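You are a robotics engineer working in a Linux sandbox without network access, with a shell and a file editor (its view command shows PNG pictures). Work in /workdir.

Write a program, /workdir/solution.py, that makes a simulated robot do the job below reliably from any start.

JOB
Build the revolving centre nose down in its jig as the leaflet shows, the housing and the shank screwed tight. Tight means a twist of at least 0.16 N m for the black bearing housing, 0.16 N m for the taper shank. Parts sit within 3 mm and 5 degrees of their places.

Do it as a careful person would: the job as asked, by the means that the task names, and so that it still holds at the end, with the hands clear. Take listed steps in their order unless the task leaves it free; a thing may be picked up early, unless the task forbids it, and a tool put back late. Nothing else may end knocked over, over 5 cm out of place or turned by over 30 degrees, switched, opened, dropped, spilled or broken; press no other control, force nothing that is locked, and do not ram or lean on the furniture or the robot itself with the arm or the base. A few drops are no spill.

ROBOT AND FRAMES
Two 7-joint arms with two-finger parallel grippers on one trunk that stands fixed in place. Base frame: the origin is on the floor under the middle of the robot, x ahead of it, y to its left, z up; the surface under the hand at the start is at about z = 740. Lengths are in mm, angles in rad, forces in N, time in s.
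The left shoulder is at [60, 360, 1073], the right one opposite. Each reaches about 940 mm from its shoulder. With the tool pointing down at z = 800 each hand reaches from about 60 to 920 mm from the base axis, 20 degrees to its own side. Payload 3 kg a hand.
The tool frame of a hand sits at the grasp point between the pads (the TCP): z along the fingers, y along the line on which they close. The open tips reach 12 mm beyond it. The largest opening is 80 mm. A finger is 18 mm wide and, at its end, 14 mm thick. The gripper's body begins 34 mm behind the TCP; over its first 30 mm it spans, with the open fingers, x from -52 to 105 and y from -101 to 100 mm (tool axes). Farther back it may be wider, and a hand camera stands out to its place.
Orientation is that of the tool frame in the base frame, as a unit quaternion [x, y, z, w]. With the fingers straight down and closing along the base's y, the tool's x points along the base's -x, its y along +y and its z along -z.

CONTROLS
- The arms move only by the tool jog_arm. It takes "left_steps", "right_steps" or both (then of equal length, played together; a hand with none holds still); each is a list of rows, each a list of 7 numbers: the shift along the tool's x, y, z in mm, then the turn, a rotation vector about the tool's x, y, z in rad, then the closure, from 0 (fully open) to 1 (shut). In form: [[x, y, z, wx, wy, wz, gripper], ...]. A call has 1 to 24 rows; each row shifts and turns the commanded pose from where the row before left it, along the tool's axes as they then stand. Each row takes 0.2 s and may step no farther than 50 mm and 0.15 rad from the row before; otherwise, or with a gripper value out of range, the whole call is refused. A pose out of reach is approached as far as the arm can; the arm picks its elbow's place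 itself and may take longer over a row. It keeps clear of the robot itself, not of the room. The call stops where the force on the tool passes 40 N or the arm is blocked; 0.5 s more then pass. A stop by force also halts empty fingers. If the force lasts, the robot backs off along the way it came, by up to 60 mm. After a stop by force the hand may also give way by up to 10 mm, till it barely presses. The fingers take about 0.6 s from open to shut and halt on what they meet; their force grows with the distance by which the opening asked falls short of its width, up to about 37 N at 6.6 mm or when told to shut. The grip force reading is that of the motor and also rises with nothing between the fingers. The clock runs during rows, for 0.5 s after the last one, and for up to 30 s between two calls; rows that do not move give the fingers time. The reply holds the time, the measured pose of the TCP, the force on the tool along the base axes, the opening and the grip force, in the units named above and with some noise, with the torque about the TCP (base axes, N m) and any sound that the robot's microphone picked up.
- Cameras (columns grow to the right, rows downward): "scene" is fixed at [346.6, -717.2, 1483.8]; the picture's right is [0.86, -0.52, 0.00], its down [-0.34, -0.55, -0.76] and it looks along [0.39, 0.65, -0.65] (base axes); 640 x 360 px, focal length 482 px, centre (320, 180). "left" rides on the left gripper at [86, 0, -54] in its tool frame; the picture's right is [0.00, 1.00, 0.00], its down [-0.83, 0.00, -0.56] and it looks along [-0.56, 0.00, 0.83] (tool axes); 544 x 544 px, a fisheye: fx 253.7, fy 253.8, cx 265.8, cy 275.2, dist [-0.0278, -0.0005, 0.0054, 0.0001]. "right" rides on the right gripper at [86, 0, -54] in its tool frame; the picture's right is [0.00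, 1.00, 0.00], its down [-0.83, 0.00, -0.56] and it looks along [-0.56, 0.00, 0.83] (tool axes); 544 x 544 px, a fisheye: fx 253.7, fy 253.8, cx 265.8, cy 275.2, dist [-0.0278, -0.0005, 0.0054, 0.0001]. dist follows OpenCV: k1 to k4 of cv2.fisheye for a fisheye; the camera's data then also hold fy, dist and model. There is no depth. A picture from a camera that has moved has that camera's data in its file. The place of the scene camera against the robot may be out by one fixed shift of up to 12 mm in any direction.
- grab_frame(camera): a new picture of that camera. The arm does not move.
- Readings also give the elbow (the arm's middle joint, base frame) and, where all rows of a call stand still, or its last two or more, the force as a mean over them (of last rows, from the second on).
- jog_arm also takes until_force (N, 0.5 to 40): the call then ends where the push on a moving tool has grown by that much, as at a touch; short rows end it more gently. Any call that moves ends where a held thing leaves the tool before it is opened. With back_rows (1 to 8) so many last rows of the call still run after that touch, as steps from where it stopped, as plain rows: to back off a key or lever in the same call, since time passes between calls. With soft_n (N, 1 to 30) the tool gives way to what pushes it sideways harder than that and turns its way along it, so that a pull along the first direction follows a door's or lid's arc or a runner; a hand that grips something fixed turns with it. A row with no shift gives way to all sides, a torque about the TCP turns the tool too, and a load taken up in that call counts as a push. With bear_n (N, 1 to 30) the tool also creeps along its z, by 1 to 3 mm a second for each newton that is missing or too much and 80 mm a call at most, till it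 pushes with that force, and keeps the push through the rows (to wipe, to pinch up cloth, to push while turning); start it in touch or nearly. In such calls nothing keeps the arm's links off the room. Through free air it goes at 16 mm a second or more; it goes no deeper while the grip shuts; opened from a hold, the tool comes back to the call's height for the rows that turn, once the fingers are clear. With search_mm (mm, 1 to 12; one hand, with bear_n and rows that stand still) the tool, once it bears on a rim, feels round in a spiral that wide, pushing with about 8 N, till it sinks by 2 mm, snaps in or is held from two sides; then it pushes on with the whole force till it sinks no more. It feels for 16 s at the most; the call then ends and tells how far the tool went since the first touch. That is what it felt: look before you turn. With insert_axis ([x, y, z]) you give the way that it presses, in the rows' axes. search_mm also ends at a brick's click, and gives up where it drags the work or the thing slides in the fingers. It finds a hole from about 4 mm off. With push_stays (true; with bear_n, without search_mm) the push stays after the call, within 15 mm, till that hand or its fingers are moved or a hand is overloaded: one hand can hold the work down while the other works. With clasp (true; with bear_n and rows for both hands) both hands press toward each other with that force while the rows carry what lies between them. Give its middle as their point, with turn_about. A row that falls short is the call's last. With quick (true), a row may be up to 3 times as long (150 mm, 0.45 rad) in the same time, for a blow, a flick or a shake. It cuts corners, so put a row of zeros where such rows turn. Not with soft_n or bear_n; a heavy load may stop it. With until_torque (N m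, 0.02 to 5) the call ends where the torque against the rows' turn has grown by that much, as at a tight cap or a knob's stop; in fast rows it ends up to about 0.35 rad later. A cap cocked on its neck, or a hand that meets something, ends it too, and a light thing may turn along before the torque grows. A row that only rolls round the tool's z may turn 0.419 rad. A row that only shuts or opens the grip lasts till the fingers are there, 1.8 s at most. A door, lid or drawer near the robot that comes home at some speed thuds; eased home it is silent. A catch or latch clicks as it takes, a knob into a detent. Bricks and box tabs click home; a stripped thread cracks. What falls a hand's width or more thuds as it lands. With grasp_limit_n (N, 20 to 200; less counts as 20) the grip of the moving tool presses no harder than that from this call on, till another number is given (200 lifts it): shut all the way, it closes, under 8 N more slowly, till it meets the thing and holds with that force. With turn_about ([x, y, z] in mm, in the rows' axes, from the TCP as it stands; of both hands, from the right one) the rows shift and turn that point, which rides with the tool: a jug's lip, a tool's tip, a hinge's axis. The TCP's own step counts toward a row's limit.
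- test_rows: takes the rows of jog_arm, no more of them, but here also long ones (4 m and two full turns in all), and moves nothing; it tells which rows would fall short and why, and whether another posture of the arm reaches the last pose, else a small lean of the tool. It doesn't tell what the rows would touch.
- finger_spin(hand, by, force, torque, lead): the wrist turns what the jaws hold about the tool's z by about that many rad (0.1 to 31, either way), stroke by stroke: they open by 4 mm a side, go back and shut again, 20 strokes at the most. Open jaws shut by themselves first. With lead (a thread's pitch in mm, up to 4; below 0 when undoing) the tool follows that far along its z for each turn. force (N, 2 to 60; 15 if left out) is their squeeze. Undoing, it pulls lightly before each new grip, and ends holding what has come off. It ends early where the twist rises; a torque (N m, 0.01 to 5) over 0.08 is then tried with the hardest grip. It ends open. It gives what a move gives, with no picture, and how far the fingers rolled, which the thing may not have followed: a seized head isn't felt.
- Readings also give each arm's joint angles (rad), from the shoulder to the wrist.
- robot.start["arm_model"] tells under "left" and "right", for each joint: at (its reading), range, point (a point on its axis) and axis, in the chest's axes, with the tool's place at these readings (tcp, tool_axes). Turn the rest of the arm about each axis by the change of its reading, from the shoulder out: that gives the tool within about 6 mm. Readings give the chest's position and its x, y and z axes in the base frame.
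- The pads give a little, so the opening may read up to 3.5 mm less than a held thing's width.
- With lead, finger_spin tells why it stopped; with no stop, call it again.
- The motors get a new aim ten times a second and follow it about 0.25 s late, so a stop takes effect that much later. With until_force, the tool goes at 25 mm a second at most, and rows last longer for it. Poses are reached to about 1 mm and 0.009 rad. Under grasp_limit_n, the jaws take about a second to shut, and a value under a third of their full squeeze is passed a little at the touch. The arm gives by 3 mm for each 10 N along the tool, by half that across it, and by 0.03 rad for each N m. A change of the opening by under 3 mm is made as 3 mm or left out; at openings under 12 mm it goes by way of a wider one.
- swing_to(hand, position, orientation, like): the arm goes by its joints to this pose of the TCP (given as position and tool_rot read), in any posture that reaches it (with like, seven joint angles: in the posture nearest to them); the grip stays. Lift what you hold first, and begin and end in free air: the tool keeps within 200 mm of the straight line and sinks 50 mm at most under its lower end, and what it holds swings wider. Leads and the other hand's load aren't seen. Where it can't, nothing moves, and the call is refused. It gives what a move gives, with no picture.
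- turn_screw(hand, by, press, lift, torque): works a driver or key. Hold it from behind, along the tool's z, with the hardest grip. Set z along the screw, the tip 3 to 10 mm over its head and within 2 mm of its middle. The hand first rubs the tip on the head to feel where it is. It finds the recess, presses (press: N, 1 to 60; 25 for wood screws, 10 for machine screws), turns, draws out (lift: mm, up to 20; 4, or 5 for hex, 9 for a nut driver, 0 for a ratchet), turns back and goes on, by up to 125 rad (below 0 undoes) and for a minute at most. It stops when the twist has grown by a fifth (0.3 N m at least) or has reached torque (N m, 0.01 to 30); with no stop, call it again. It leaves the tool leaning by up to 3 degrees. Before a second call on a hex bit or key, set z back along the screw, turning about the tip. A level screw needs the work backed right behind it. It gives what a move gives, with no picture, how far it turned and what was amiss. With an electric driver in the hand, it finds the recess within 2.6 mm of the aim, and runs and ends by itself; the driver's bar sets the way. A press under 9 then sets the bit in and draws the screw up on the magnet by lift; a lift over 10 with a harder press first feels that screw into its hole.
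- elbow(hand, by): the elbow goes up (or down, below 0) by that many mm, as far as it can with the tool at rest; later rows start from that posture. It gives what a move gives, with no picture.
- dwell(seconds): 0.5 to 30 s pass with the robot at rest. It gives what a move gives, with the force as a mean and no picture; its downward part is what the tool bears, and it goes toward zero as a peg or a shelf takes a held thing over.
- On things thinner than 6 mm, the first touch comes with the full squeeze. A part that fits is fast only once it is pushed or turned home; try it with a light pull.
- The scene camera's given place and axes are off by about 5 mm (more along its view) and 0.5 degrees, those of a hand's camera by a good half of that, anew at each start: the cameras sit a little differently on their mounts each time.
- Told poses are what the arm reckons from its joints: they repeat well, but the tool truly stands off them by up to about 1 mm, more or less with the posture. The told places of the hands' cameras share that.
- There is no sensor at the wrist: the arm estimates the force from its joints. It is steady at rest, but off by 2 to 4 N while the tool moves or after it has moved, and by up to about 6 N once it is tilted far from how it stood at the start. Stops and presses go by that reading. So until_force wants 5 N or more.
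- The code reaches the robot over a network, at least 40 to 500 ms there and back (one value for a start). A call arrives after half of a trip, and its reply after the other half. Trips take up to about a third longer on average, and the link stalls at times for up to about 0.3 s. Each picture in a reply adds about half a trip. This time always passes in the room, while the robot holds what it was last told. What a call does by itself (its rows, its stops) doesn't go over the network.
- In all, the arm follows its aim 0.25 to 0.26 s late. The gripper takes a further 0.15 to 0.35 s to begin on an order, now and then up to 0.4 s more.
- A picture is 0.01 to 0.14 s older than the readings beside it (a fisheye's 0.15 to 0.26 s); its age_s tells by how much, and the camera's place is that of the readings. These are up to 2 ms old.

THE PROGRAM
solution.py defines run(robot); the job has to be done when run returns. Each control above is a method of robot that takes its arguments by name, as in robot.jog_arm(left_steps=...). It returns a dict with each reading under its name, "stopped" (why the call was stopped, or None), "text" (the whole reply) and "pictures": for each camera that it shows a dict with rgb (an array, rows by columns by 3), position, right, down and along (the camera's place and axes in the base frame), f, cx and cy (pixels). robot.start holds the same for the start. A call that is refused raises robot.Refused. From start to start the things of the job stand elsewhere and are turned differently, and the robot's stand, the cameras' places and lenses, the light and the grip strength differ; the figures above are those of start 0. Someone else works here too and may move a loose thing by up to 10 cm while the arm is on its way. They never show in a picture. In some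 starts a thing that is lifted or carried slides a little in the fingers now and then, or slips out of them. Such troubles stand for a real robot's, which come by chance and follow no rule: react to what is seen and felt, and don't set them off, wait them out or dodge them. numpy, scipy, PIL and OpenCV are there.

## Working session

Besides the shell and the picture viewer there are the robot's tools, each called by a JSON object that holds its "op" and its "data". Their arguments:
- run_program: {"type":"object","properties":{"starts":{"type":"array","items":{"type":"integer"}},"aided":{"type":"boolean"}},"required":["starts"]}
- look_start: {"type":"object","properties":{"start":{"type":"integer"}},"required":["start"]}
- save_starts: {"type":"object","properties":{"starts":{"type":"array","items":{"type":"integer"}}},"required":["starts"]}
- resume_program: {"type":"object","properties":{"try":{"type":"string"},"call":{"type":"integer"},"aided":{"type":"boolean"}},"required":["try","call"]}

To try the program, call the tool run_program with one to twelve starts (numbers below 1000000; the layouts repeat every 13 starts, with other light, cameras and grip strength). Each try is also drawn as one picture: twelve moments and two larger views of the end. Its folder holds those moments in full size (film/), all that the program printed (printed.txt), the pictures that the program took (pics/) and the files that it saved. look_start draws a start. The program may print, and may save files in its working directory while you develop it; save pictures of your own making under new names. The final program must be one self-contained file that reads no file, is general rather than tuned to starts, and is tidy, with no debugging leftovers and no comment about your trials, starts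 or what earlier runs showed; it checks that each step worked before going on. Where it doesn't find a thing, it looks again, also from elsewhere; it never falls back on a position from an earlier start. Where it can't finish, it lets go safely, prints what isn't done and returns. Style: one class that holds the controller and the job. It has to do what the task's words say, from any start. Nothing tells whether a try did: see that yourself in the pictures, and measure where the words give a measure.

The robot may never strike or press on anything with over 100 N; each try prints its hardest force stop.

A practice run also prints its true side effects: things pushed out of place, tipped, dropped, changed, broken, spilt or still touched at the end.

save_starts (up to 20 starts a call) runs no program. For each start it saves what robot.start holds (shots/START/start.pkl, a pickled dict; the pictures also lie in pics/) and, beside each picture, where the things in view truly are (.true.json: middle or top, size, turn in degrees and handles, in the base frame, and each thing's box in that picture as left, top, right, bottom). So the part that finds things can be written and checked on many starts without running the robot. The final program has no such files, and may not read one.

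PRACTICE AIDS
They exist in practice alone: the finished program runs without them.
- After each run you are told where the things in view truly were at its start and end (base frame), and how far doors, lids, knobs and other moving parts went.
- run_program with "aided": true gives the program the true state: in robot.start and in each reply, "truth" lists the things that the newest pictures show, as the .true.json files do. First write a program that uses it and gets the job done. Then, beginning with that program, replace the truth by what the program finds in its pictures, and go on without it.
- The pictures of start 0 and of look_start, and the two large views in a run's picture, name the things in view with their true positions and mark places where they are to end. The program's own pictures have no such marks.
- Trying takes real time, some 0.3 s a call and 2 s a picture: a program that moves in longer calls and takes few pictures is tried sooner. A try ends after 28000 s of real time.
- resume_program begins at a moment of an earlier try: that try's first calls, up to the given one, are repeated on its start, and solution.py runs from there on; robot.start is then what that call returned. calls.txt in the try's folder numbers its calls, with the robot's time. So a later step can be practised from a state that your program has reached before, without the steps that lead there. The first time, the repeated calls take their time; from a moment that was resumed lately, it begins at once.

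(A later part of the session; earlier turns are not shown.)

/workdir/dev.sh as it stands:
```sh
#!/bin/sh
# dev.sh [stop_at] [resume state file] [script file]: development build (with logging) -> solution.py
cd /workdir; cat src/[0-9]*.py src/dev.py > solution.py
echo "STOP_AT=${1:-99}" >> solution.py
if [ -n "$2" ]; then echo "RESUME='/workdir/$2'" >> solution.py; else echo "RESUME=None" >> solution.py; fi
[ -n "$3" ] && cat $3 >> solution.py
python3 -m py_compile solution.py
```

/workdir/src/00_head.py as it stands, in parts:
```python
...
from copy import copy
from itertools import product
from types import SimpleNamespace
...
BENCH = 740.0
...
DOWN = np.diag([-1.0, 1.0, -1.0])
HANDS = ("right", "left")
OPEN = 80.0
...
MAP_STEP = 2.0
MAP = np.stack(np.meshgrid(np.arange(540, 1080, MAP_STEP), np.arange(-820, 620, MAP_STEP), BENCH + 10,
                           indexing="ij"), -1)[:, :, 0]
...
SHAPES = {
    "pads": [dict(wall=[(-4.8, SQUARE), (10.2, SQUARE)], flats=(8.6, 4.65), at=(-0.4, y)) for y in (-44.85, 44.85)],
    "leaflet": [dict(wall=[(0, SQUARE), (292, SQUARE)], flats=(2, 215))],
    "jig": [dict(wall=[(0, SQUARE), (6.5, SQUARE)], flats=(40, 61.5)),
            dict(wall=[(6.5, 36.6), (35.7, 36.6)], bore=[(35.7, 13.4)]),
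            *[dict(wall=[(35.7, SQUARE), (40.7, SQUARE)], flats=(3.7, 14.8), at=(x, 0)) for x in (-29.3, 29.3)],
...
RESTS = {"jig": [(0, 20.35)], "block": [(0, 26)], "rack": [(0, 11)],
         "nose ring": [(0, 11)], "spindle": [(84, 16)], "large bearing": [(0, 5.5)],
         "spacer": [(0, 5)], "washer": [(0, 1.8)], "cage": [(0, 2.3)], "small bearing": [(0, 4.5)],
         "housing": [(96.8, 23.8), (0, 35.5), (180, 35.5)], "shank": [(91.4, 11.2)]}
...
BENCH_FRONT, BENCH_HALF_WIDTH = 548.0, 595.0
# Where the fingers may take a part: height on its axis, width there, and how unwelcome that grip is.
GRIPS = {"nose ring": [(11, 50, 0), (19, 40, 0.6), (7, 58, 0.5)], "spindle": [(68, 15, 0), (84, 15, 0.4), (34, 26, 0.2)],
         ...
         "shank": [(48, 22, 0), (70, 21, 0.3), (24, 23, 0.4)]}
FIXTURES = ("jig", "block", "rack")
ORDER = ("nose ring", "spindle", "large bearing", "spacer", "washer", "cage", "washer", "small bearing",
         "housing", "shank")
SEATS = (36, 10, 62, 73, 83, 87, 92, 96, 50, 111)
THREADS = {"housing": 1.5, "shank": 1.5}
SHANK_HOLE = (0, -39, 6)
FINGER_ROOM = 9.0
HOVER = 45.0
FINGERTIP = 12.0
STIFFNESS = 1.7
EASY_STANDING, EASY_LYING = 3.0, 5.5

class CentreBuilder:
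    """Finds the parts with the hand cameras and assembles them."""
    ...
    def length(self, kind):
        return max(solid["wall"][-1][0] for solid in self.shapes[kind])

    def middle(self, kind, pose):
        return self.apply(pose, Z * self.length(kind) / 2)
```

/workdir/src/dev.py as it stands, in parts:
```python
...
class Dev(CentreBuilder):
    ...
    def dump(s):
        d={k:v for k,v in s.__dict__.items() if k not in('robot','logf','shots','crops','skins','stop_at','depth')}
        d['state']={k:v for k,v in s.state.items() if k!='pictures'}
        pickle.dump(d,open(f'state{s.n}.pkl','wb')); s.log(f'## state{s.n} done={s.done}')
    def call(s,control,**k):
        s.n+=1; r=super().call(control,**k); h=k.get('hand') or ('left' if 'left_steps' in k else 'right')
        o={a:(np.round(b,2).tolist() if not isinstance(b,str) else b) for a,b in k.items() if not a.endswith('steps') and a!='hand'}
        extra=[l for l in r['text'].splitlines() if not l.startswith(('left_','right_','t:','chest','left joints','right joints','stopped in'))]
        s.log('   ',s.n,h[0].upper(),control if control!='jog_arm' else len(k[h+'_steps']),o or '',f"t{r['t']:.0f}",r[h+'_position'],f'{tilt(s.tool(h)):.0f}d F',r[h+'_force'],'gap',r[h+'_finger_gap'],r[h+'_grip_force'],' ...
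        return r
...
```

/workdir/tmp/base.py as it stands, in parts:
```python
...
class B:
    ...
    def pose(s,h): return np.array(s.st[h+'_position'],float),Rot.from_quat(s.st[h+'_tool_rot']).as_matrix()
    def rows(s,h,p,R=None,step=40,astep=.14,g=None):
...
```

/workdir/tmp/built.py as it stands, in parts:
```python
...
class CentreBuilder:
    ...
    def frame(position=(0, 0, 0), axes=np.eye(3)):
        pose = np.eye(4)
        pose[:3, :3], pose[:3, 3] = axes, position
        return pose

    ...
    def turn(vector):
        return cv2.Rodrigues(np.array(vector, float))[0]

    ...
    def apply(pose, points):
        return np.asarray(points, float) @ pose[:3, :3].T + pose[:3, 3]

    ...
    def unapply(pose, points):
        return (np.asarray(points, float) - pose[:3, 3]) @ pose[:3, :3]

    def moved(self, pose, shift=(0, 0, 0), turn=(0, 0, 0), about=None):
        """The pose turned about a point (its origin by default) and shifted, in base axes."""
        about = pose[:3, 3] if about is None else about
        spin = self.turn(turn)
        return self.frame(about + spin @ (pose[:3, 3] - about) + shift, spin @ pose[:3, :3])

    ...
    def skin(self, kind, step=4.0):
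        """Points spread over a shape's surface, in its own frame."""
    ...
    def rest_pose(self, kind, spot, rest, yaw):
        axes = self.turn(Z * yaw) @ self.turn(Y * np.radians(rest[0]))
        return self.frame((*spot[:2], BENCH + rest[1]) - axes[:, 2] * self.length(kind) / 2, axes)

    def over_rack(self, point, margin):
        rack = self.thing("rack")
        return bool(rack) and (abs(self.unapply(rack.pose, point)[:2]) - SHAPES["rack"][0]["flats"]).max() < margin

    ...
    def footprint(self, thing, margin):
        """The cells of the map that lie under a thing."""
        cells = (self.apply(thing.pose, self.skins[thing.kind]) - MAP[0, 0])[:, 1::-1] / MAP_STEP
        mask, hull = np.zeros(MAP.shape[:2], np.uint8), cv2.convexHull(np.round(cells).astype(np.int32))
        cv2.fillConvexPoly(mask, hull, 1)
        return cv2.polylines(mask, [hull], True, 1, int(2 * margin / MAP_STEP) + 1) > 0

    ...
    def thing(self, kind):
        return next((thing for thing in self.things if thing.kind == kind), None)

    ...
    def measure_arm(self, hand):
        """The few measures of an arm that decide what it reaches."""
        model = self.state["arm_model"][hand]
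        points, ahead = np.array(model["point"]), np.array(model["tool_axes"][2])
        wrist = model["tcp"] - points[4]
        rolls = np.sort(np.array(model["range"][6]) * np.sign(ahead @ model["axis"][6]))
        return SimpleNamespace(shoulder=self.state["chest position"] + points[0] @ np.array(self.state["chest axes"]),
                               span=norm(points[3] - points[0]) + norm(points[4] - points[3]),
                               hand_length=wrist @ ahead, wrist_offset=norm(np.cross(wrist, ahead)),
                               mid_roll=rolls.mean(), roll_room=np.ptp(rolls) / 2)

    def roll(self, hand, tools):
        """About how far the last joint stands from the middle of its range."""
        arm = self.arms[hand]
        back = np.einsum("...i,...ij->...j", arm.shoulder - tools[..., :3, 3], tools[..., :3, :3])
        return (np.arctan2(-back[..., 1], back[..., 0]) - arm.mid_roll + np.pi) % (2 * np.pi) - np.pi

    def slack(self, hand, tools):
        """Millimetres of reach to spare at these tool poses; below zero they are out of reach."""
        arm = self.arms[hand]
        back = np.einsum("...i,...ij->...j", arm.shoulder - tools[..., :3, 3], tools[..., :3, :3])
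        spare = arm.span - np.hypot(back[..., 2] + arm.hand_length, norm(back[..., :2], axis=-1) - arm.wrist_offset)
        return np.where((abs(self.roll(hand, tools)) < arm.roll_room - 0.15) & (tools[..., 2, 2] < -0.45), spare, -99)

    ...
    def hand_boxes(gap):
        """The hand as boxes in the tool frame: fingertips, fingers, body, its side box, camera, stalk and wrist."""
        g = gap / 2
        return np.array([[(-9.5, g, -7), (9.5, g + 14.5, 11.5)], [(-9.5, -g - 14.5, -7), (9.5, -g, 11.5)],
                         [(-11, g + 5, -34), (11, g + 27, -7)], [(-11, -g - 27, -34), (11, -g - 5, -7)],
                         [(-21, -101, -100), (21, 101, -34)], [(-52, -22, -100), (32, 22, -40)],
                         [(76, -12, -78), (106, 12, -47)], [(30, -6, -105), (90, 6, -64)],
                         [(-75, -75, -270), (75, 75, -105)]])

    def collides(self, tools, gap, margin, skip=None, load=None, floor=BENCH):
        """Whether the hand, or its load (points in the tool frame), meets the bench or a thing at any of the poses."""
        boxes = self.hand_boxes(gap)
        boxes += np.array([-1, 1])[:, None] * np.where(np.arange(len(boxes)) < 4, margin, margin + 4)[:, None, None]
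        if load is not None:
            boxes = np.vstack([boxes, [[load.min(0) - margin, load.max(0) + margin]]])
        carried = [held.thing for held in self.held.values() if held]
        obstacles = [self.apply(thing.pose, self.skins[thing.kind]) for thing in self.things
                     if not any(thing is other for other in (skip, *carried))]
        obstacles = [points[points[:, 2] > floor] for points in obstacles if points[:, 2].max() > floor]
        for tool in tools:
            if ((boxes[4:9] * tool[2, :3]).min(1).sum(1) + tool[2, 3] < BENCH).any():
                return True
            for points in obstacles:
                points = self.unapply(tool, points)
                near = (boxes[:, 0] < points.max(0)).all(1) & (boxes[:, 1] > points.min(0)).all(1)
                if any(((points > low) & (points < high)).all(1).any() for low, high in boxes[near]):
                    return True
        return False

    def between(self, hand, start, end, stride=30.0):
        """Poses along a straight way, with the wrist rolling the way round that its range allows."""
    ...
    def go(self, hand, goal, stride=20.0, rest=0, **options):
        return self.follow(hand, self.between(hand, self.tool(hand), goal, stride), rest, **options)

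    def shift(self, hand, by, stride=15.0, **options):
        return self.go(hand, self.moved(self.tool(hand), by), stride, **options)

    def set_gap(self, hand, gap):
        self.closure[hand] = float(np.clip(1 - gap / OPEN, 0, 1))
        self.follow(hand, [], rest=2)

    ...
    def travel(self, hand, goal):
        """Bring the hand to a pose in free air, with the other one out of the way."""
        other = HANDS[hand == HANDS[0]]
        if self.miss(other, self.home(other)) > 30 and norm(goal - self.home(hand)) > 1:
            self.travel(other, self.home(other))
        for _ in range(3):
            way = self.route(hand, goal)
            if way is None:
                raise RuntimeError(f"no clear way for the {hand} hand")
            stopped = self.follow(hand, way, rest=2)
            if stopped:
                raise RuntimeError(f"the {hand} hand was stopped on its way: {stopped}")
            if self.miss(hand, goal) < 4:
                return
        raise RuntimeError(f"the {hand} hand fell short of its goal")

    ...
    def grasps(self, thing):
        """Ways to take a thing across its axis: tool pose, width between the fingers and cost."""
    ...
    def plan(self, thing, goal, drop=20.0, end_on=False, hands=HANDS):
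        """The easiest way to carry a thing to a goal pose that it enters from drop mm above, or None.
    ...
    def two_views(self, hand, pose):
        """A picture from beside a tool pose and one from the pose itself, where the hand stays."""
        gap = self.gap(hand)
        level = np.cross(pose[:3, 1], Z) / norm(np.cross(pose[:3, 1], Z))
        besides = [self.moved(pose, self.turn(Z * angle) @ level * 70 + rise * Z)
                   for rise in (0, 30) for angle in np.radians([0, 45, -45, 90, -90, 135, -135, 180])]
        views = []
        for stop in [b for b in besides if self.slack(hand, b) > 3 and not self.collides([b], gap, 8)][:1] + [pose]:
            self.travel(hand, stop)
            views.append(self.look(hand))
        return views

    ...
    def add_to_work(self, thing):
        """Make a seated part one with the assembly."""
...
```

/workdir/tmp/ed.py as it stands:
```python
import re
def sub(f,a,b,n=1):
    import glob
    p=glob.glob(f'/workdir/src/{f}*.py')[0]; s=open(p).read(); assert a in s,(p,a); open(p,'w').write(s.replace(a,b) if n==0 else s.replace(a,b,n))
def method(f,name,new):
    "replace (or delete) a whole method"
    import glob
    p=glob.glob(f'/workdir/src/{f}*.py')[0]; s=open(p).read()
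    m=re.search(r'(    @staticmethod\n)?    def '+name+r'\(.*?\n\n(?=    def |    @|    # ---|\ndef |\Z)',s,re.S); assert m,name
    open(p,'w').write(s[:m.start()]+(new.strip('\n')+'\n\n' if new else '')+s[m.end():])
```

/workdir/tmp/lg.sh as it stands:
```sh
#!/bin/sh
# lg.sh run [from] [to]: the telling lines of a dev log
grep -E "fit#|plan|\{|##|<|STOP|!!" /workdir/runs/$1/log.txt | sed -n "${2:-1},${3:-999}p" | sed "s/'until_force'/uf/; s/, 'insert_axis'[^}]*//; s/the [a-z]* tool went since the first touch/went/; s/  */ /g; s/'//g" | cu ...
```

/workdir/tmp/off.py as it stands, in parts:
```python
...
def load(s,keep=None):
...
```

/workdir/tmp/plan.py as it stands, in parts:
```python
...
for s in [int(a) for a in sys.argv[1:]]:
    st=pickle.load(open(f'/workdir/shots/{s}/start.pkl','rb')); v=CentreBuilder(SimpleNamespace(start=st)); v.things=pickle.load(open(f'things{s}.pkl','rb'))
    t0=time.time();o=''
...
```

View /workdir/runs/010_start7/fits0.png

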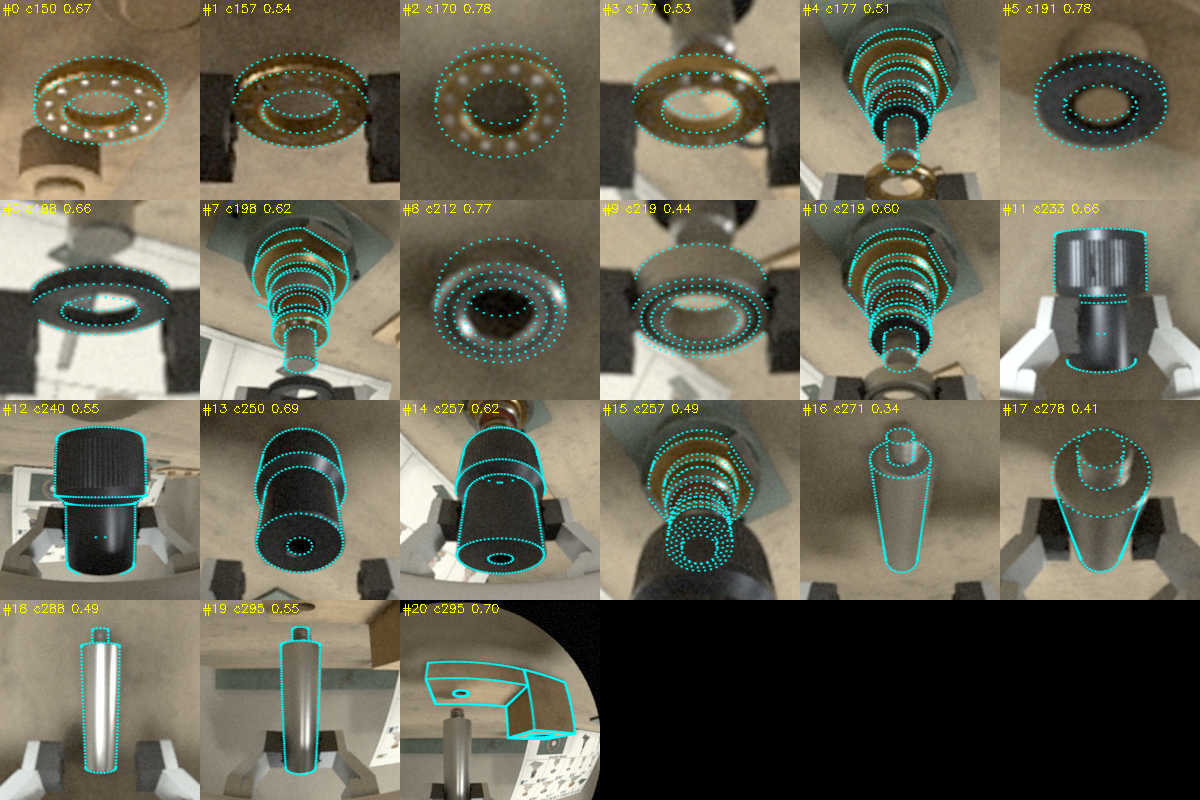

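```bash
cd /workdir/tmp
cat > why.py <<'E'
from off import *
import collections
for a in sys.argv[1:]:
    s,k=a.split(':'); k=k.replace('_',' ')
    st=pickle.load(open(f'/workdir/shots/{s}/start.pkl','rb')); v=CentreBuilder(SimpleNamespace(start=st)); v.things=pickle.load(open(f'things{s}.pkl','rb'))
    while ORDER[v.done]!=k: v.add_to_work(v.thing(ORDER[v.done]))
    th=v.thing(k); print(a,v.middle(k,th.pose).round(),th.pose[:3,2]); rows=[]
    for g,w,c,*_ in v.grasps(th):
        for h in HANDS:
            if v.slack(h,g)>2:
                B=v.hand_boxes(w+6); worst=[]
                for t in v.things:
                    if t is th: continue
                    P=v.unapply(g,v.apply(t.pose,v.skins[t.kind])); d=np.maximum(B[:,None,0]-P,P-B[:,None,1]).max(-1).min(1); worst.append((round(d.min()),t.kind,int(d.argmin())))
                d=(B[4:]*g[2,:3]).min(1).sum(1)+g[2,3]-740; worst.append((round(d.min()),'bench',int(d.argmin())+4))
                rows.append((sorted(worst)[:2],h,int(w),round(float(v.slack(h,g))),g[:3,2].round(1).tolist(),g[:3,1].round(1).tolist()))
    print('  ',len(rows),*sorted(rows,reverse=True)[:2],sep='\n   ')
E
OMP_NUM_THREADS=1 python3 why.py 1:housing 3:housing 5:housing 12:housing 2:shank 6:spacer 9:large_bearing 12:small_bearing
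```

```text
1:housing [870. -87. 764.] [-0.53  0.84 -0.12]
  
   53
   ([(-6, 'work', 8), (-2, 'jig', 4)], 'right', 50, 4, [0.3, 0.2, -0.9], [0.8, 0.5, 0.4])
   ([(-6, 'work', 8), (-2, 'jig', 4)], 'right', 50, 4, [0.3, 0.2, -0.9], [-0.8, -0.5, -0.4])
3:housing [ 700. -281.  764.] [ 0.2   0.97 -0.12]
  
   523
   ([(1, 'block', 3), (39, 'shank', 4)], 'right', 50, 160, [0.0, 0.0, -1.0], [-1.0, 0.2, 0.0])
   ([(1, 'block', 2), (39, 'shank', 4)], 'right', 50, 160, [0.0, 0.0, -1.0], [1.0, -0.2, 0.0])
5:housing [871. -19. 764.] [ 0.71 -0.69 -0.12]
  
   35
   ([(3, 'rack', 6), (13, 'bench', 6)], 'left', 50, 2, [0.4, -0.3, -0.9], [0.7, 0.7, 0.1])
   ([(2, 'rack', 1), (11, 'bench', 4)], 'right', 50, 2, [0.6, -0.1, -0.8], [0.7, 0.6, 0.4])
12:housing [ 933. -216.  764.] [-0.54  0.83 -0.12]
  
   2
   ([(0, 'jig', 4), (1, 'work', 4)], 'right', 38, 3, [0.5, -0.1, -0.9], [0.7, 0.5, 0.4])
   ([(0, 'jig', 4), (1, 'work', 4)], 'right', 38, 3, [0.5, -0.1, -0.9], [-0.7, -0.5, -0.4])
2:shank [ 851. -127.  751.] [-0.35  0.94 -0.02]
  
   0
6:spacer [ 883. -144.  745.] [0. 0. 1.]
  
   65
   ([(-5, 'work', 4), (-1, 'jig', 4)], 'right', 23, 3, [0.2, 0.4, -0.9], [-0.9, 0.5, 0.0])
   ([(-13, 'work', 8), (10, 'jig', 5)], 'right', 23, 8, [0.4, 0.0, -0.9], [0.0, -1.0, 0.0])
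9:large_bearing [835. -54. 746.] [0. 0. 1.]
  
   119
   ([(-4, 'work', 4), (1, 'jig', 4)], 'right', 35, 8, [0.2, 0.1, -1.0], [0.3, -1.0, 0.0])
   ([(-4, 'work', 4), (1, 'jig', 4)], 'right', 35, 8, [0.2, 0.1, -1.0], [-0.3, 1.0, 0.0])
12:small_bearing [ 826. -132.  744.] [0. 0. 1.]
  
   155
   ([(2, 'work', 8), (3, 'jig', 4)], 'right', 28, 21, [0.1, -0.0, -1.0], [0.0, 1.0, 0.0])
   ([(2, 'work', 8), (3, 'jig', 4)], 'right', 28, 21, [0.1, -0.0, -1.0], [-0.0, -1.0, 0.0])
```

```bash
cd /workdir; cat > src/50_plan.py <<'E'
    # ------------------------------------------------------------------ planning

    @staticmethod
    def stands(pose):
        return pose[2, 2] > 0.7

    def floor_under(self, thing):
        """The height below which the fingertips must not go next to a thing."""
        lowest = self.apply(thing.pose, self.skins[thing.kind])[:, 2].min()
        return BENCH + 8 * (self.over_rack(self.middle(thing.kind, thing.pose), 4) and lowest > BENCH + 4)

    @staticmethod
    def way_out(tools):
        """The steepest way up along which the open fingers leave what is between them."""
        way = Z - tools[..., 2, 1, None] * tools[..., :3, 1]
        return way / norm(way, axis=-1, keepdims=True)

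    def grasps(self, thing):
        """All ways to take a thing: tool poses, widths between the fingers and costs."""
        kind, pose, short = thing.kind, thing.pose, self.length(thing.kind) < 30
        angles = np.array(list(product(range(0, 360, 10 if self.stands(pose) else 4), range(-180, 180, 5))))
        turns = pose[:3, :3] @ Rotation.from_euler("ZY", angles, degrees=True).as_matrix() @ DOWN
        families = []
        for height, width, cost, *sides in GRIPS[kind]:
            fitting = np.isin(angles[:, 0] % 180, sides) if sides else slice(None)
            families.append((turns[fitting], height, 8 if short else 3, width, cost))
        if kind == "housing":
            across = turns[angles[:, 1] == 90]
            families += [(across @ self.turn(Z * side * np.pi / 2), 35.5, 21.5, 71, 1.5) for side in (-1, 1)]
        tools, widths, costs = [], [], []
        for axes, height, depth, width, cost in families:
            axes = axes[(axes[:, 2, 2] < -0.45) & (abs(axes[:, 2, 1]) < 0.62)]
            contact = np.outer(-np.clip(18 * axes[:, 2, 0], -5, 5) * short, X) + depth * Z
            family = np.tile(np.eye(4), (len(axes), 1, 1))
            family[:, :3, :3] = axes
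            family[:, :3, 3] = self.apply(pose, height * Z) - np.einsum("nij,nj->ni", axes, contact)
            corners = self.hand_boxes(width + FINGER_ROOM)[:2, :, None] * axes[:, 2]
            sunk = self.floor_under(thing) + (0.5 if short else 1.5) - corners.min(1).sum(2).min(0) - family[:, 2, 3]
            lift = np.maximum(sunk, 0) / self.way_out(family)[:, 2]
            family[:, :3, 3] += lift[:, None] * self.way_out(family)
            good = lift < (3.6 if short else 6)
            tools += list(family[good])
            widths += [width] * good.sum()
            costs += list((cost + 2 * abs(axes[:, 2, 1]) + 0.03 * lift)[good])
        return SimpleNamespace(tools=np.reshape(tools, (-1, 4, 4)), widths=np.array(widths), costs=np.array(costs), clear={})

    def can_take(self, hand, thing, pick, width):
        """Whether the hand gets to a grasp and away again without touching anything."""
        x, _, z = self.apply(inv(pick) @ thing.pose, self.skins[thing.kind]).T
        way = [self.moved(pick, up * self.way_out(pick)) for up in (0, 20, HOVER)]
        return not (((z < -32) & (abs(x) < 23)).any() or self.collides(
            hand, way, width + FINGER_ROOM, 1.5, thing, floor=self.floor_under(thing) + 0.3))

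    def strain(self, hand, tools):
        """How awkward these tool poses are for the arm; infinite where it can't get there."""
        slack = self.slack(hand, tools)
        cost = (2 * np.arccos(np.clip(-tools[..., 2, 2], -1, 1)) ** 2 + 0.3 * (tools[..., 2, 2] > -0.999)
                + 0.3 * (self.roll(hand, tools) / 2.7) ** 4 + 6 / (np.maximum(slack, 0) + 3))
        return np.where(slack > 3, cost, np.inf)

    def plans(self, thing, grasps, goal, drop=20.0, host=None):
        """Ways to carry a thing to a goal pose that it enters from drop mm above, the easiest first.

        The host is the thing that takes it there, if it isn't the bench. The goal's turn about its own axis is
        free, except for the flats of the nose ring in the jig.
        """
        final = host is self.host()
        keyed = final and thing.kind == "nose ring"
        goals = np.array([goal @ self.frame(axes=self.turn(Z * spin))
                          for spin in np.radians(np.arange(0, 360, 180 if keyed else 10))])
        picks, costs = grasps.tools, grasps.costs.copy()
        if keyed:
            costs[grasps.widths != GRIPS["nose ring"][0][1]] = np.inf
        if final and thing.kind in THREADS:
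            costs[picks[:, :3, 2] @ thing.pose[:3, 2] > -0.999] = np.inf
        places = goals[None] @ (inv(thing.pose) @ picks)[:, None]
        above = self.frame(drop * Z)
        # The camera sees a held ring best from above and a long part best from its side.
        sight = places[..., 2, 0] * (-1.0 if self.length(thing.kind) < 30 else 0.6)
        totals = np.array([(costs + self.strain(hand, picks))[:, None] + np.maximum(sight, 0)
                           + np.maximum(self.strain(hand, places), self.strain(hand, above @ places)) for hand in HANDS])
        ranks = np.argsort(totals, axis=None)[:np.isfinite(totals).sum()]
        tried = 0
        for h, i, j in zip(*np.unravel_index(ranks, totals.shape)):
            hand, place, width = HANDS[h], places[i, j], grasps.widths[i]
            if (hand, i) not in grasps.clear:
                grasps.clear[hand, i] = self.can_take(hand, thing, picks[i], width)
            if grasps.clear[hand, i]:
                if not self.collides(hand, [self.frame(4 * Z) @ place, above @ place], width + FINGER_ROOM, 1.0, thing):
                    yield SimpleNamespace(hand=hand, pick=picks[i], place=place, goal=goals[j], width=width, drop=drop,
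                                          host=host, final=final, cost=totals[h, i, j])
                tried += 1
                if tried > 1500:
                    return

    def free_spots(self, thing):
        """Clear places on the bench that both arms reach well, the best first."""
        taken = np.any([self.footprint(other, 0) for other in self.things if other is not thing], 0)
        room = MAP_STEP * cv2.distanceTransform((~taken).astype(np.uint8), cv2.DIST_L2, 5)
        wish = (630, np.clip(thing.pose[1, 3], -300, -20), BENCH)
        merit = np.minimum(room, 110) - 0.2 * norm(MAP - wish, axis=-1)
        merit[(room < self.length(thing.kind) / 2 + 30) | (abs(MAP[..., 0] - 675) > 65)] = -np.inf
        for _ in range(6):
            peak = np.unravel_index(merit.argmax(), merit.shape)
            if np.isfinite(merit[peak]):
                yield MAP[peak]
            merit[norm(MAP - MAP[peak], axis=-1) < 70] = -np.inf

    def onward(self, thing, grasps):
        """Plans that bring a part to its seat, or that stand it up if it has to be screwed in."""
        if thing.kind not in THREADS or self.stands(thing.pose):
            drop = self.length(self.host().kind) - SEATS[self.done] + APPROACH
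            yield from self.plans(thing, grasps, self.seat(), drop, self.host())
        elif thing.kind == "housing":
            for spot in islice(self.free_spots(thing), 3):
                yield from self.plans(thing, grasps, self.frame((*spot[:2], BENCH)))
        elif self.thing("block"):
            block = self.thing("block")
            yield from self.plans(thing, grasps, block.pose @ self.frame(SHANK_HOLE), 10 + APPROACH, block)

    def relays(self, thing, grasps):
        """Plans that lay a part down on a clear place, turned so that it is easy to take on from there."""
        short = self.length(thing.kind) < 30
        upright = short or (thing.kind == "housing" and self.stands(thing.pose))
        rest = (0, self.length(thing.kind) / 2) if upright else RESTS[thing.kind][0]
        for skew, spot in product((0,) if upright else (0, 25, -25, 60, -60, 110, -110), list(self.free_spots(thing))):
            x, y, _ = self.arms[HANDS[0]].shoulder - spot
            goal = self.rest_pose(thing.kind, spot, rest, np.arctan2(y, x) + np.radians(skew))
            yield from islice(self.plans(thing, grasps, goal), 3)

    def moves(self, thing):
        """Plans for a part: straight on where that is easy, else by way of a better place on the bench."""
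        grasps = self.grasps(thing)
        easy = EASY_STANDING if self.stands(thing.pose) else EASY_LYING
        yield from islice(takewhile(lambda plan: plan.cost < easy, self.onward(thing, grasps)), 300)
        yield from self.relays(thing, grasps)
        yield from islice(self.onward(thing, grasps), 300)

    def host(self):
        return self.thing("work") or self.thing("jig")

    def seat(self):
        """The pose in which the next part belongs."""
        return self.host().pose @ self.frame(SEATS[self.done] * Z)

    def add_to_work(self, thing):
        """Make the next part one with the assembly."""
        seat = SEATS[self.done]
        solids = [{key: value if key == "flats" else [(h + seat, r) for h, r in value] for key, value in solid.items()}
                  for solid in SHAPES[ORDER[self.done]]]
        self.things = [other for other in self.things if other is not thing]
        if not self.done:
            self.things.append(SimpleNamespace(kind="work", pose=self.host().pose, loose=False))
        self.shapes = {**self.shapes, "work": self.shapes.get("work", []) + solids}
        self.skins = {**self.skins, "work": self.skin("work")}
        self.done += 1

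    def hemmed_in(self):
        """The parts that the growing assembly would keep the hand from."""
        future, parts = copy(self), []
        for kind in ORDER[self.done:]:
            thing = future.thing(kind)
            if thing and norm(self.middle(kind, thing.pose) - self.host().pose[:3, 3]) < 220:
                parts += [] if next(future.moves(thing), None) else [thing]
            future.add_to_work(thing)
            future.skins["work"] *= (1.3, 1.3, 1.06)
        return parts

E
cd tmp; python3 - <<'E'
from ed import *
sub('00','import product','import islice, product, takewhile')
s=open('/workdir/src/00_head.py').read()
sub('00',s[s.index('# Where the fingers may'):s.index('FIXTURES =')],'''# Where the fingers may take a part: height on its axis, width there, how unwelcome that grip is and, if it
# doesn't fit all round, the turns (degrees) at which it does.
GRIPS = {"nose ring": [(11, 50, 0, 90), (19, 40, 0.6), (7, 58, 0.5, 0, 10, 20, 160, 170)],
         "spindle": [(68, 14.5, 0), (84, 14.5, 0.4), (34, 26, 0.2)],
         "large bearing": [(5.5, 35, 0), (10, 35, 0.5)], "spacer": [(5, 23, 0), (9, 23, 0.5)],
         "washer": [(1.8, 28, 0)], "cage": [(2.3, 28, 0)], "small bearing": [(4.5, 28, 0), (8, 28, 0.5)],
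         "housing": [(48, 40, 0), (59, 40, 0.2), (19, 50, 0.3)], "shank": [(48, 22, 0), (70, 21, 0.3), (24, 23, 0.4)]}
''')
sub('00','HOVER = 45.0','HOVER = 45.0\nAPPROACH = 16.0')
sub('00','3.0, 5.5','2.9, 5.0')
method('40','slack','''
    def wrist(self, hand, tools):
        """About where the wrist joint is at these tool poses: behind the hand, and beside it toward the shoulder."""
        arm, ahead = self.arms[hand], tools[..., :3, 2]
        back = arm.shoulder - tools[..., :3, 3]
        aside = back - (back * ahead).sum(-1, keepdims=True) * ahead
        return tools[..., :3, 3] - arm.hand_length * ahead + arm.wrist_offset * aside / norm(aside, axis=-1, keepdims=True)

    def slack(self, hand, tools):
        """Millimetres of reach to spare at these tool poses; below zero they are out of reach."""
        arm = self.arms[hand]
        spare = arm.span - norm(self.wrist(hand, tools) - arm.shoulder, axis=-1)
        return np.where((abs(self.roll(hand, tools)) < arm.roll_room - 0.15) & (tools[..., 2, 2] < -0.45), spare, -99)
''')
sub('40','[(-75, -75, -270), (75, 75, -105)]])','[(-50, -50, -270), (50, 50, -100)]])')
sub('40','camera, stalk and wrist','camera, stalk and flange')
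method('40','collides','''
    def collides(self, hand, tools, gap, margin, skip=None, load=None, floor=BENCH):
        """Whether the hand, or its load (points in the tool frame), meets the bench or a thing at any of the poses."""
        boxes = self.hand_boxes(gap)
        boxes += np.array([-1, 1])[:, None] * (margin + np.array([0, 0, 0, 0, 2, 2, 4, 4, 6]))[:, None, None]
        if load is not None:
            boxes = np.vstack([boxes, [[load.min(0) - margin, load.max(0) + margin]]])
        carried = [held.thing for held in self.held.values() if held]
        obstacles = [self.apply(thing.pose, self.skins[thing.kind]) for thing in self.things
                     if not any(thing is other for other in (skip, *carried))]
        obstacles = [points[points[:, 2] > floor] for points in obstacles if points[:, 2].max() > floor]
        for tool in tools:
            wrist = self.wrist(hand, tool)
            if min(wrist[2] - WRIST_ROOM, (boxes[4:9] * tool[2, :3]).min(1).sum(1).min() + tool[2, 3]) < BENCH:
                return True
            for points in obstacles:
                if points[:, 2].max() > wrist[2] - WRIST_ROOM and norm(points - wrist, axis=1).min() < WRIST_ROOM:
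                    return True
                points = self.unapply(tool, points)
                near = (boxes[:, 0] < points.max(0)).all(1) & (boxes[:, 1] > points.min(0)).all(1)
                if any(((points > low) & (points < high)).all(1).any() for low, high in boxes[near]):
                    return True
        return False
''')
sub('00','FINGER_ROOM = 9.0','FINGER_ROOM = 9.0\nWRIST_ROOM = 70.0')
method('40','route','''
    def route(self, hand, start, goal):
        """The lowest way between two poses that keeps the hand and its load clear of everything known, or None."""
        held = self.held[hand]
        load = self.apply(held.grip, self.skins[held.thing.kind]) if held else None
        gap = max(self.gap(hand), OPEN * (1 - self.closure[hand]))
        detours = sorted(product((0, 25, 50, 80, 110, 140, 180, 240, 320), (0, 50, 110, 190)), key=sum)
        for margin, (rise, retreat) in product((12, 4), detours):
            height = (min if held else max)(start[2, 3], goal[2, 3]) + rise
            stops = [start]
            for end, other in ((start, goal), (goal, start)):
                inward = (self.arms[hand].shoulder - end[:3, 3]) * (1, 1, 0)
                onward = (other[:3, 3] - end[:3, 3]) * (1, 1, 0)
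                ramp = np.clip(2 * (end[2, 3] - height) / (norm(onward) + 1), 0, 1) * onward
                stops.append(self.moved(end, (height - end[2, 3]) * Z + ramp + retreat * inward / norm(inward)))
            way = [pose for a, b in zip(stops, stops[1:] + [goal]) for pose in self.between(hand, a, b)]
            inner = [pose for pose in way if min(abs(pose - end).max() for end in (start, goal)) > 0.01]
            if self.slack(hand, np.array(way)).min() > 0 and not self.collides(hand, inner, gap, margin, load=load):
                return way
        return None
''')
sub('40','self.route(hand, goal)','self.route(hand, self.tool(hand), goal)')
sub('60','self.collides([b]','self.collides(hand, [b]')
E
cat > plan.py <<'E'
from off import *
tl=lambda T:np.degrees(np.arccos(min(1,-T[2,2])))*(1 if T[2,0]>-.01 else -1)
for s in [int(a) for a in sys.argv[1:]]:
    st=pickle.load(open(f'/workdir/shots/{s}/start.pkl','rb')); v=CentreBuilder(SimpleNamespace(start=st)); v.things=pickle.load(open(f'things{s}.pkl','rb'))
    t0=time.time();o=''
    def do(th,p):
        v.held[p.hand]=SimpleNamespace(thing=th,grip=inv(p.pick)@th.pose); v.state[p.hand+'_finger_gap']=p.width; v.closure[p.hand]=1
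        w=v.route(p.hand,v.moved(p.pick,HOVER*v.way_out(p.pick)),v.frame(p.drop*Z)@p.place); v.held[p.hand]=None; th.pose=p.goal
        return f' {p.hand[0].upper()}{tl(p.pick):.0f}>{tl(p.place):.0f}{"L"*int(p.width>70)} {p.cost:.1f}'+(' NOWAY' if w is None else '')
    for th in v.hemmed_in():
        p=next(v.relays(th,v.grasps(th)),None); o+=f' early {th.kind[:4]}'+(do(th,p) if p else ' NONE')
    for k in ORDER:
        th=v.thing(k); o+=f'|{k[:3]}'
        for n in range(4):
            p=next(v.moves(th),None)
            if not p: o+=' NONE'; break
            o+=do(th,p)
            if p.final: break
        v.add_to_work(th)
    print(s,f'{time.time()-t0:.0f}s',o,flush=True)
E
export OMP_NUM_THREADS=1; python3 plan.py 1 2 3 4 5 6 > d1.txt & python3 plan.py 7 8 9 10 11 12 > d2.txt; wait; cat d1.txt d2.txt
```

```text
1 88s  early hous R-21>7L 3.0|nos R0>0 0.2|spi R40>40 3.8 R1>1 0.1 R1>1 0.1 R1>1 0.1|lar L0>0 0.1 R0>0 0.1 R0>0 0.1 R0>0 0.1|spa L0>0 0.2 R0>0 0.1 R0>0 0.1 R0>0 0.1|was L0>0 0.2 R0>0 0.2 R0>0 0.2 R0>0 0.2|cag L0>0 0.3 R0>0 0.1 R0>0 0.1 R0>0 0.1|was L10>10 1.1 R0>0 0.2 R0>0 0.2 R0>0 0.2|sma L30>30 2.5 R0>0 0.1 R0>0 0.1 R0>0 0.1|hou R52>-45 3.7 R0>0 0.0 R0>0 0.0 R0>0 0.0|sha R46>-45 3.5 R0>0 0.5
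2 80s |nos L-10>-10 1.3|spi L-1>-1 0.3 R1>1 0.1 R1>1 0.1 R1>1 0.1|lar L0>0 0.1 L0>0 0.1 L0>0 0.1 L0>0 0.1|spa L0>0 0.1 L0>0 0.1 L0>0 0.1 L0>0 0.1|was L0>0 0.2 L0>0 0.2 L0>0 0.2 L0>0 0.2|cag L29>0 1.0 L0>0 0.1 L0>0 0.1 L0>0 0.1|was L0>0 0.2 L0>0 0.2 L0>0 0.2 L0>0 0.2|sma L15>15 1.2 L0>0 0.1 L0>0 0.1 L0>0 0.1|hou R52>-45 3.7 R0>0 0.1 R0>0 0.1 R0>0 0.1|sha R12>2 1.6 R46>-45 3.6 R-45>46 3.8 R46>-45 3.5
3 79s |nos R0>0 0.4|spi R1>1 0.2 R1>1 0.1 R1>1 0.1 R1>1 0.1|lar R0>0 0.1 R0>0 0.1 R0>0 0.1 R0>0 0.1|spa L0>0 0.1 R0>0 0.1 R0>0 0.1 R0>0 0.1|was L0>0 0.3 R0>0 0.1 R0>0 0.1 R0>0 0.1|cag L29>0 0.9 R0>0 0.1 R0>0 0.1 R0>0 0.1|was L0>0 0.2 R0>0 0.1 R0>0 0.1 R0>0 0.1|sma L0>0 0.1 R0>0 0.1 R0>0 0.1 R0>0 0.1|hou R7>7L 2.5 R52>-45 3.7 R0>0 0.1 R0>0 0.1|sha R1>1 0.9 R46>-45 3.5 R-45>46 3.8 R46>-45 3.5
4 85s |nos R0>0 0.6 R0>0 0.2|spi R1>1 0.1 R1>1 0.1 R1>1 0.1 R1>1 0.1|lar R0>0 0.3 R0>0 0.1 R0>0 0.1 R0>0 0.1|spa L0>0 0.2 R0>0 0.1 R0>0 0.1 R0>0 0.1|was L0>0 0.3 R0>0 0.1 R0>0 0.1 R0>0 0.1|cag L0>0 0.4 R0>0 0.1 R0>0 0.1 R0>0 0.1|was L10>10 1.2 R0>0 0.1 R0>0 0.1 R0>0 0.1|sma R25>25 2.0 R0>0 0.1 R0>0 0.1 R0>0 0.1|hou R52>-45 3.6 R0>0 0.1 R0>0 0.1 R0>0 0.1|sha R-1>-1 0.1 R46>-45 3.5 R0>0 0.5
5 74s  early hous NONE|nos R0>0 0.1|spi R-19>-13 2.2 R2>2 0.1 R2>2 0.1 R2>2 0.1|lar L0>0 0.1 R0>0 0.1 R0>0 0.1 R0>0 0.1|spa NONE|was L0>0 0.3 R0>0 0.2 R0>0 0.2 R0>0 0.2|cag L-29>0 1.0 R0>0 0.1 R0>0 0.1 R0>0 0.1|was R15>15 1.3 R0>0 0.2 R0>0 0.2 R0>0 0.2|sma L0>0 0.1 R0>0 0.1 R0>0 0.1 R0>0 0.1|hou NONE|sha R8>2 1.0 R46>-45 3.5 R0>0 0.5
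6 71s |nos R0>0 0.2|spi R20>1 1.4 R1>1 0.1 R1>1 0.1 R1>1 0.1|lar L0>0 0.1 L0>0 0.1 L0>0 0.1 L0>0 0.1|spa NONE|was L0>0 0.3 L0>0 0.2 L0>0 0.2 L0>0 0.2|cag L10>-25 2.2 L0>0 0.1 L0>0 0.1 L0>0 0.1|was L15>15 1.4 L0>0 0.2 L0>0 0.2 L0>0 0.2|sma R0>0 0.1 R0>0 0.1 R0>0 0.1 R0>0 0.1|hou R52>-45 3.6 R0>0 0.1 R0>0 0.1 R0>0 0.1|sha R-1>-1 0.2 R46>-45 3.5 R0>0 0.5
7 82s |nos R0>0 0.8|spi R1>1 0.1 R1>1 0.1 R1>1 0.1 R1>1 0.1|lar L0>0 0.1 L0>0 0.1 L0>0 0.1 L0>0 0.1|spa L25>25 1.9 L0>0 0.1 L0>0 0.1 L0>0 0.1|was L0>0 0.3 L0>0 0.2 L0>0 0.2 L0>0 0.2|cag L0>0 0.8 L0>0 0.1 L0>0 0.1 L0>0 0.1|was R15>15 1.3 L0>0 0.2 L0>0 0.2 L0>0 0.2|sma R0>0 0.1 R0>0 0.1 R0>0 0.1 R0>0 0.1|hou R52>-45 3.5 R0>0 0.1 R0>0 0.1 R0>0 0.1|sha R41>-50 3.7 R0>0 0.5
8 82s |nos R0>0 0.4|spi R1>1 0.1 R1>1 0.1 R1>1 0.1 R1>1 0.1|lar L0>0 0.1 R0>0 0.1 R0>0 0.1 R0>0 0.1|spa L0>0 0.1 R0>0 0.1 R0>0 0.1 R0>0 0.1|was L0>0 0.2 R0>0 0.1 R0>0 0.1 R0>0 0.1|cag L29>0 1.0 R0>0 0.1 R0>0 0.1 R0>0 0.1|was L0>0 0.2 R0>0 0.1 R0>0 0.1 R0>0 0.1|sma L25>25 2.0 R0>0 0.1 R0>0 0.1 R0>0 0.1|hou R-8>-8 1.5 R52>-45 3.7 R0>0 0.0 R0>0 0.0|sha R-1>-1 0.1 R46>-45 3.5 R-45>46 3.8 R46>-45 3.5
9 89s  early larg R15>15 2.1|nos R0>0 0.5|spi R8>2 1.1 R2>2 0.1 R2>2 0.1 R2>2 0.1|lar R0>0 0.1 R0>0 0.1 R0>0 0.1 R0>0 0.1|spa L0>0 0.1 L0>0 0.1 L0>0 0.1 L0>0 0.1|was L0>0 0.2 L0>0 0.1 L0>0 0.1 L0>0 0.1|cag L-29>0 0.9 L0>0 0.1 L0>0 0.1 L0>0 0.1|was L0>0 0.1 L0>0 0.1 L0>0 0.1 L0>0 0.1|sma R0>0 0.1 R0>0 0.1 R0>0 0.1 R0>0 0.1|hou R2>2 0.4 L52>-45 3.6 R0>0 0.1 R0>0 0.1|sha R41>-50 3.3 R-45>46 3.8 R46>-45 3.5 R-45>46 3.8
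10 75s |nos R0>0 0.3|spi NONE|lar R0>0 0.1 R0>0 0.1 R0>0 0.1 R0>0 0.1|spa L0>0 0.1 R0>0 0.1 R0>0 0.1 R0>0 0.1|was L0>0 0.2 R0>0 0.1 R0>0 0.1 R0>0 0.1|cag L0>0 0.3 R0>0 0.1 R0>0 0.1 R0>0 0.1|was L10>10 1.1 R0>0 0.1 R0>0 0.1 R0>0 0.1|sma L0>0 0.2 R0>0 0.1 R0>0 0.1 R0>0 0.1|hou L52>-45 3.7 R0>0 0.1 R0>0 0.1 R0>0 0.1|sha R-14>-14 1.4 R46>-45 3.5 R0>0 0.5
11 78s |nos R0>0 0.1|spi R-1>-1 0.2 R1>1 0.1 R1>1 0.1 R1>1 0.1|lar L0>0 0.1 R0>0 0.1 R0>0 0.1 R0>0 0.1|spa L0>0 0.1 R0>0 0.1 R0>0 0.1 R0>0 0.1|was L0>0 0.2 R0>0 0.2 R0>0 0.2 R0>0 0.2|cag L0>0 0.3 R0>0 0.1 R0>0 0.1 R0>0 0.1|was L10>10 1.1 R0>0 0.2 R0>0 0.2 R0>0 0.2|sma L25>25 2.3 R0>0 0.1 R0>0 0.1 R0>0 0.1|hou R20>2 1.8 R52>-45 3.7 R0>0 0.1 R0>0 0.1|sha R46>-45 3.4 R0>0 0.5
12 70s |nos R0>0 0.2|spi R-1>-1 0.2 R1>1 0.1 R1>1 0.1 R1>1 0.1|lar R0>0 0.1 R0>0 0.1 R0>0 0.1 R0>0 0.1|spa L0>0 0.1 R0>0 0.1 R0>0 0.1 R0>0 0.1|was L0>0 0.6 R0>0 0.2 R0>0 0.2 R0>0 0.2|cag L15>15 1.4 R0>0 0.1 R0>0 0.1 R0>0 0.1|was R10>10 1.1 R0>0 0.1 R0>0 0.1 R0>0 0.1|sma NONE|hou NONE|sha R1>1 0.3 R46>-45 3.5 R0>0 0.5
```

```bash
cd /workdir/tmp; cat > dbg.py <<'E'
from off import *
s=8
st=pickle.load(open(f'/workdir/shots/{s}/start.pkl','rb')); v=CentreBuilder(SimpleNamespace(start=st)); v.things=pickle.load(open(f'things{s}.pkl','rb'))
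for k in ORDER[:3]: v.add_to_work(v.thing(k))
print([(t.kind,t.pose[:3,3].round().tolist()) for t in v.things],v.length('work'),v.seat())
th=v.thing('spacer'); p=next(v.onward(th,v.grasps(th)),None); print(p)
print(v.slack('right',v.frame((770,-10,825),DOWN)),v.slack('left',v.frame((770,-10,825),DOWN)),v.slack('right',v.frame((770,-10,900),DOWN)))
E
OMP_NUM_THREADS=1 python3 dbg.py; grep -n "def add_to_work\|def host\|def seat" ../src/*.py
```

```text
[('leaflet', [951.0, -34.0, 740.0]), ('jig', [770.0, -10.0, 740.0]), ('block', [762.0, -305.0, 740.0]), ('rack', [804.0, 220.0, 740.0]), ('housing', [852.0, -348.0, 768.0]), ('shank', [641.0, -170.0, 752.0]), ('washer', [804.0, 150.0, 760.0]), ('washer', [804.0, 290.0, 760.0]), ('spacer', [629.0, 235.0, 740.0]), ('small bearing', [914.0, 349.0, 740.0]), ('cage', [806.0, 223.0, 755.0]), ('work', [770.0, -10.0, 740.0])] 108 [[  1.    -0.01   0.   769.62]
 [  0.01   1.     0.    -9.64]
 [  0.     0.     1.   813.  ]
 [  0.     0.     0.     1.  ]]
namespace(hand='left', pick=array([[ -0.5 ,   0.87,   0.  , 629.02],
       [  0.87,   0.5 ,   0.  , 235.46],
       [  0.  ,   0.  ,  -1.  , 753.  ],
       [  0.  ,   0.  ,   0.  ,   1.  ]]), place=array([[ -0.35,   0.94,   0.  , 769.62],
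       [  0.94,   0.35,   0.  ,  -9.64],
       [  0.  ,   0.  ,  -1.  , 826.  ],
       [  0.  ,   0.  ,   0.  ,   1.  ]]), goal=array([[  0.99,   0.17,   0.  , 769.62],
       [ -0.17,   0.99,   0.  ,  -9.64],
       [  0.  ,   0.  ,   1.  , 813.  ],
       [  0.  ,   0.  ,   0.  ,   1.  ]]), width=np.int64(23), drop=51.0, host=namespace(kind='work', pose=array([[  1.  ,  -0.01,   0.  , 769.62],
       [  0.01,   1.  ,   0.  ,  -9.64],
       [  0.  ,   0.  ,   1.  , 740.  ],
       [  0.  ,   0.  ,   0.  ,   1.  ]]), loose=False), final=True, cost=np.float64(0.686578188871386))
14.232968341603623 5.554173521632492 14.601103404829473
../src/50_plan.py:139:    def host(self):
../src/50_plan.py:142:    def seat(self):
../src/50_plan.py:146:    def add_to_work(self, thing):
../src/60_job.py:122:    def add_to_work(self, thing):
```

```bash
cd /workdir/tmp; python3 - <<'E'
from ed import *
method('60','add_to_work','')
E
export OMP_NUM_THREADS=1; (python3 plan.py 1 2 3 4 5 6 7 8 9 10 11 12 > d1.txt 2>&1 &) ; cd ..; cat > tmp/s1.py <<'E'
def script(v):
    h='right'; c=v.host().pose[:3,3]
    for rows in ([[0,0,-50,0,0,0,0],[0,30,0,0,0,0.5,0]],[[0,0,-50,0,0,0,0],[-300,0,0,0,0,0,0],[300,0,0,0,0,0,0],[0,0,0,0,0,3,0],[0,0,0,0,0,3,0]]):
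        r=v.robot.test_rows(right_steps=rows); print({k:(x if k!='text' else x[:700]) for k,x in r.items() if k not in('pictures','truth')})
    v.go(h,v.frame(c+(0,0,104.5),v.tool(h)[:3,:3]),10); v.set_gap(h,0)
    def tw(a,n,**k):
        r=v.call('jog_arm',right_steps=[[0,0,0,0,0,a,1]]*n,**k); print(a,n,k,r['right_joint angles'][6],r['right_ft_torque'],r['right_force'],(r['stopped'] or '')[:60],r.get('sound'))
    tw(0,2)
    for i in range(3): tw(.01,1)
    for i in range(9): tw(-.01,1)
    for i in range(5): tw(-.03,2)
    print([k for k in v.state if not k.startswith(('left','right'))])
    r=v.call('finger_spin',hand=h,by=6,force=20,torque=.3,lead=1.5); print(r['text'][r['text'].index('chest axes'):][60:],r['right_ft_torque'])
    v.set_gap(h,0); tw(0,2)
    for t in (.3,.5,.8): tw(.02,20,until_torque=t)
    v.set_gap(h,70); v.shift(h,Z*50)
E
./dev.sh 99 runs/010_start7/state267.pkl tmp/s1.py; grep -n "^12[2-4] \|^26[6-8] " runs/010_start7/calls.txt
```

```text
122:122 303.9 s jog_arm
123:123 304.3 s grab_frame
124:124 306.2 s jog_arm
266:266 721.7 s jog_arm
267:267 722.0 s grab_frame
268:268 730.0 s jog_arm
```

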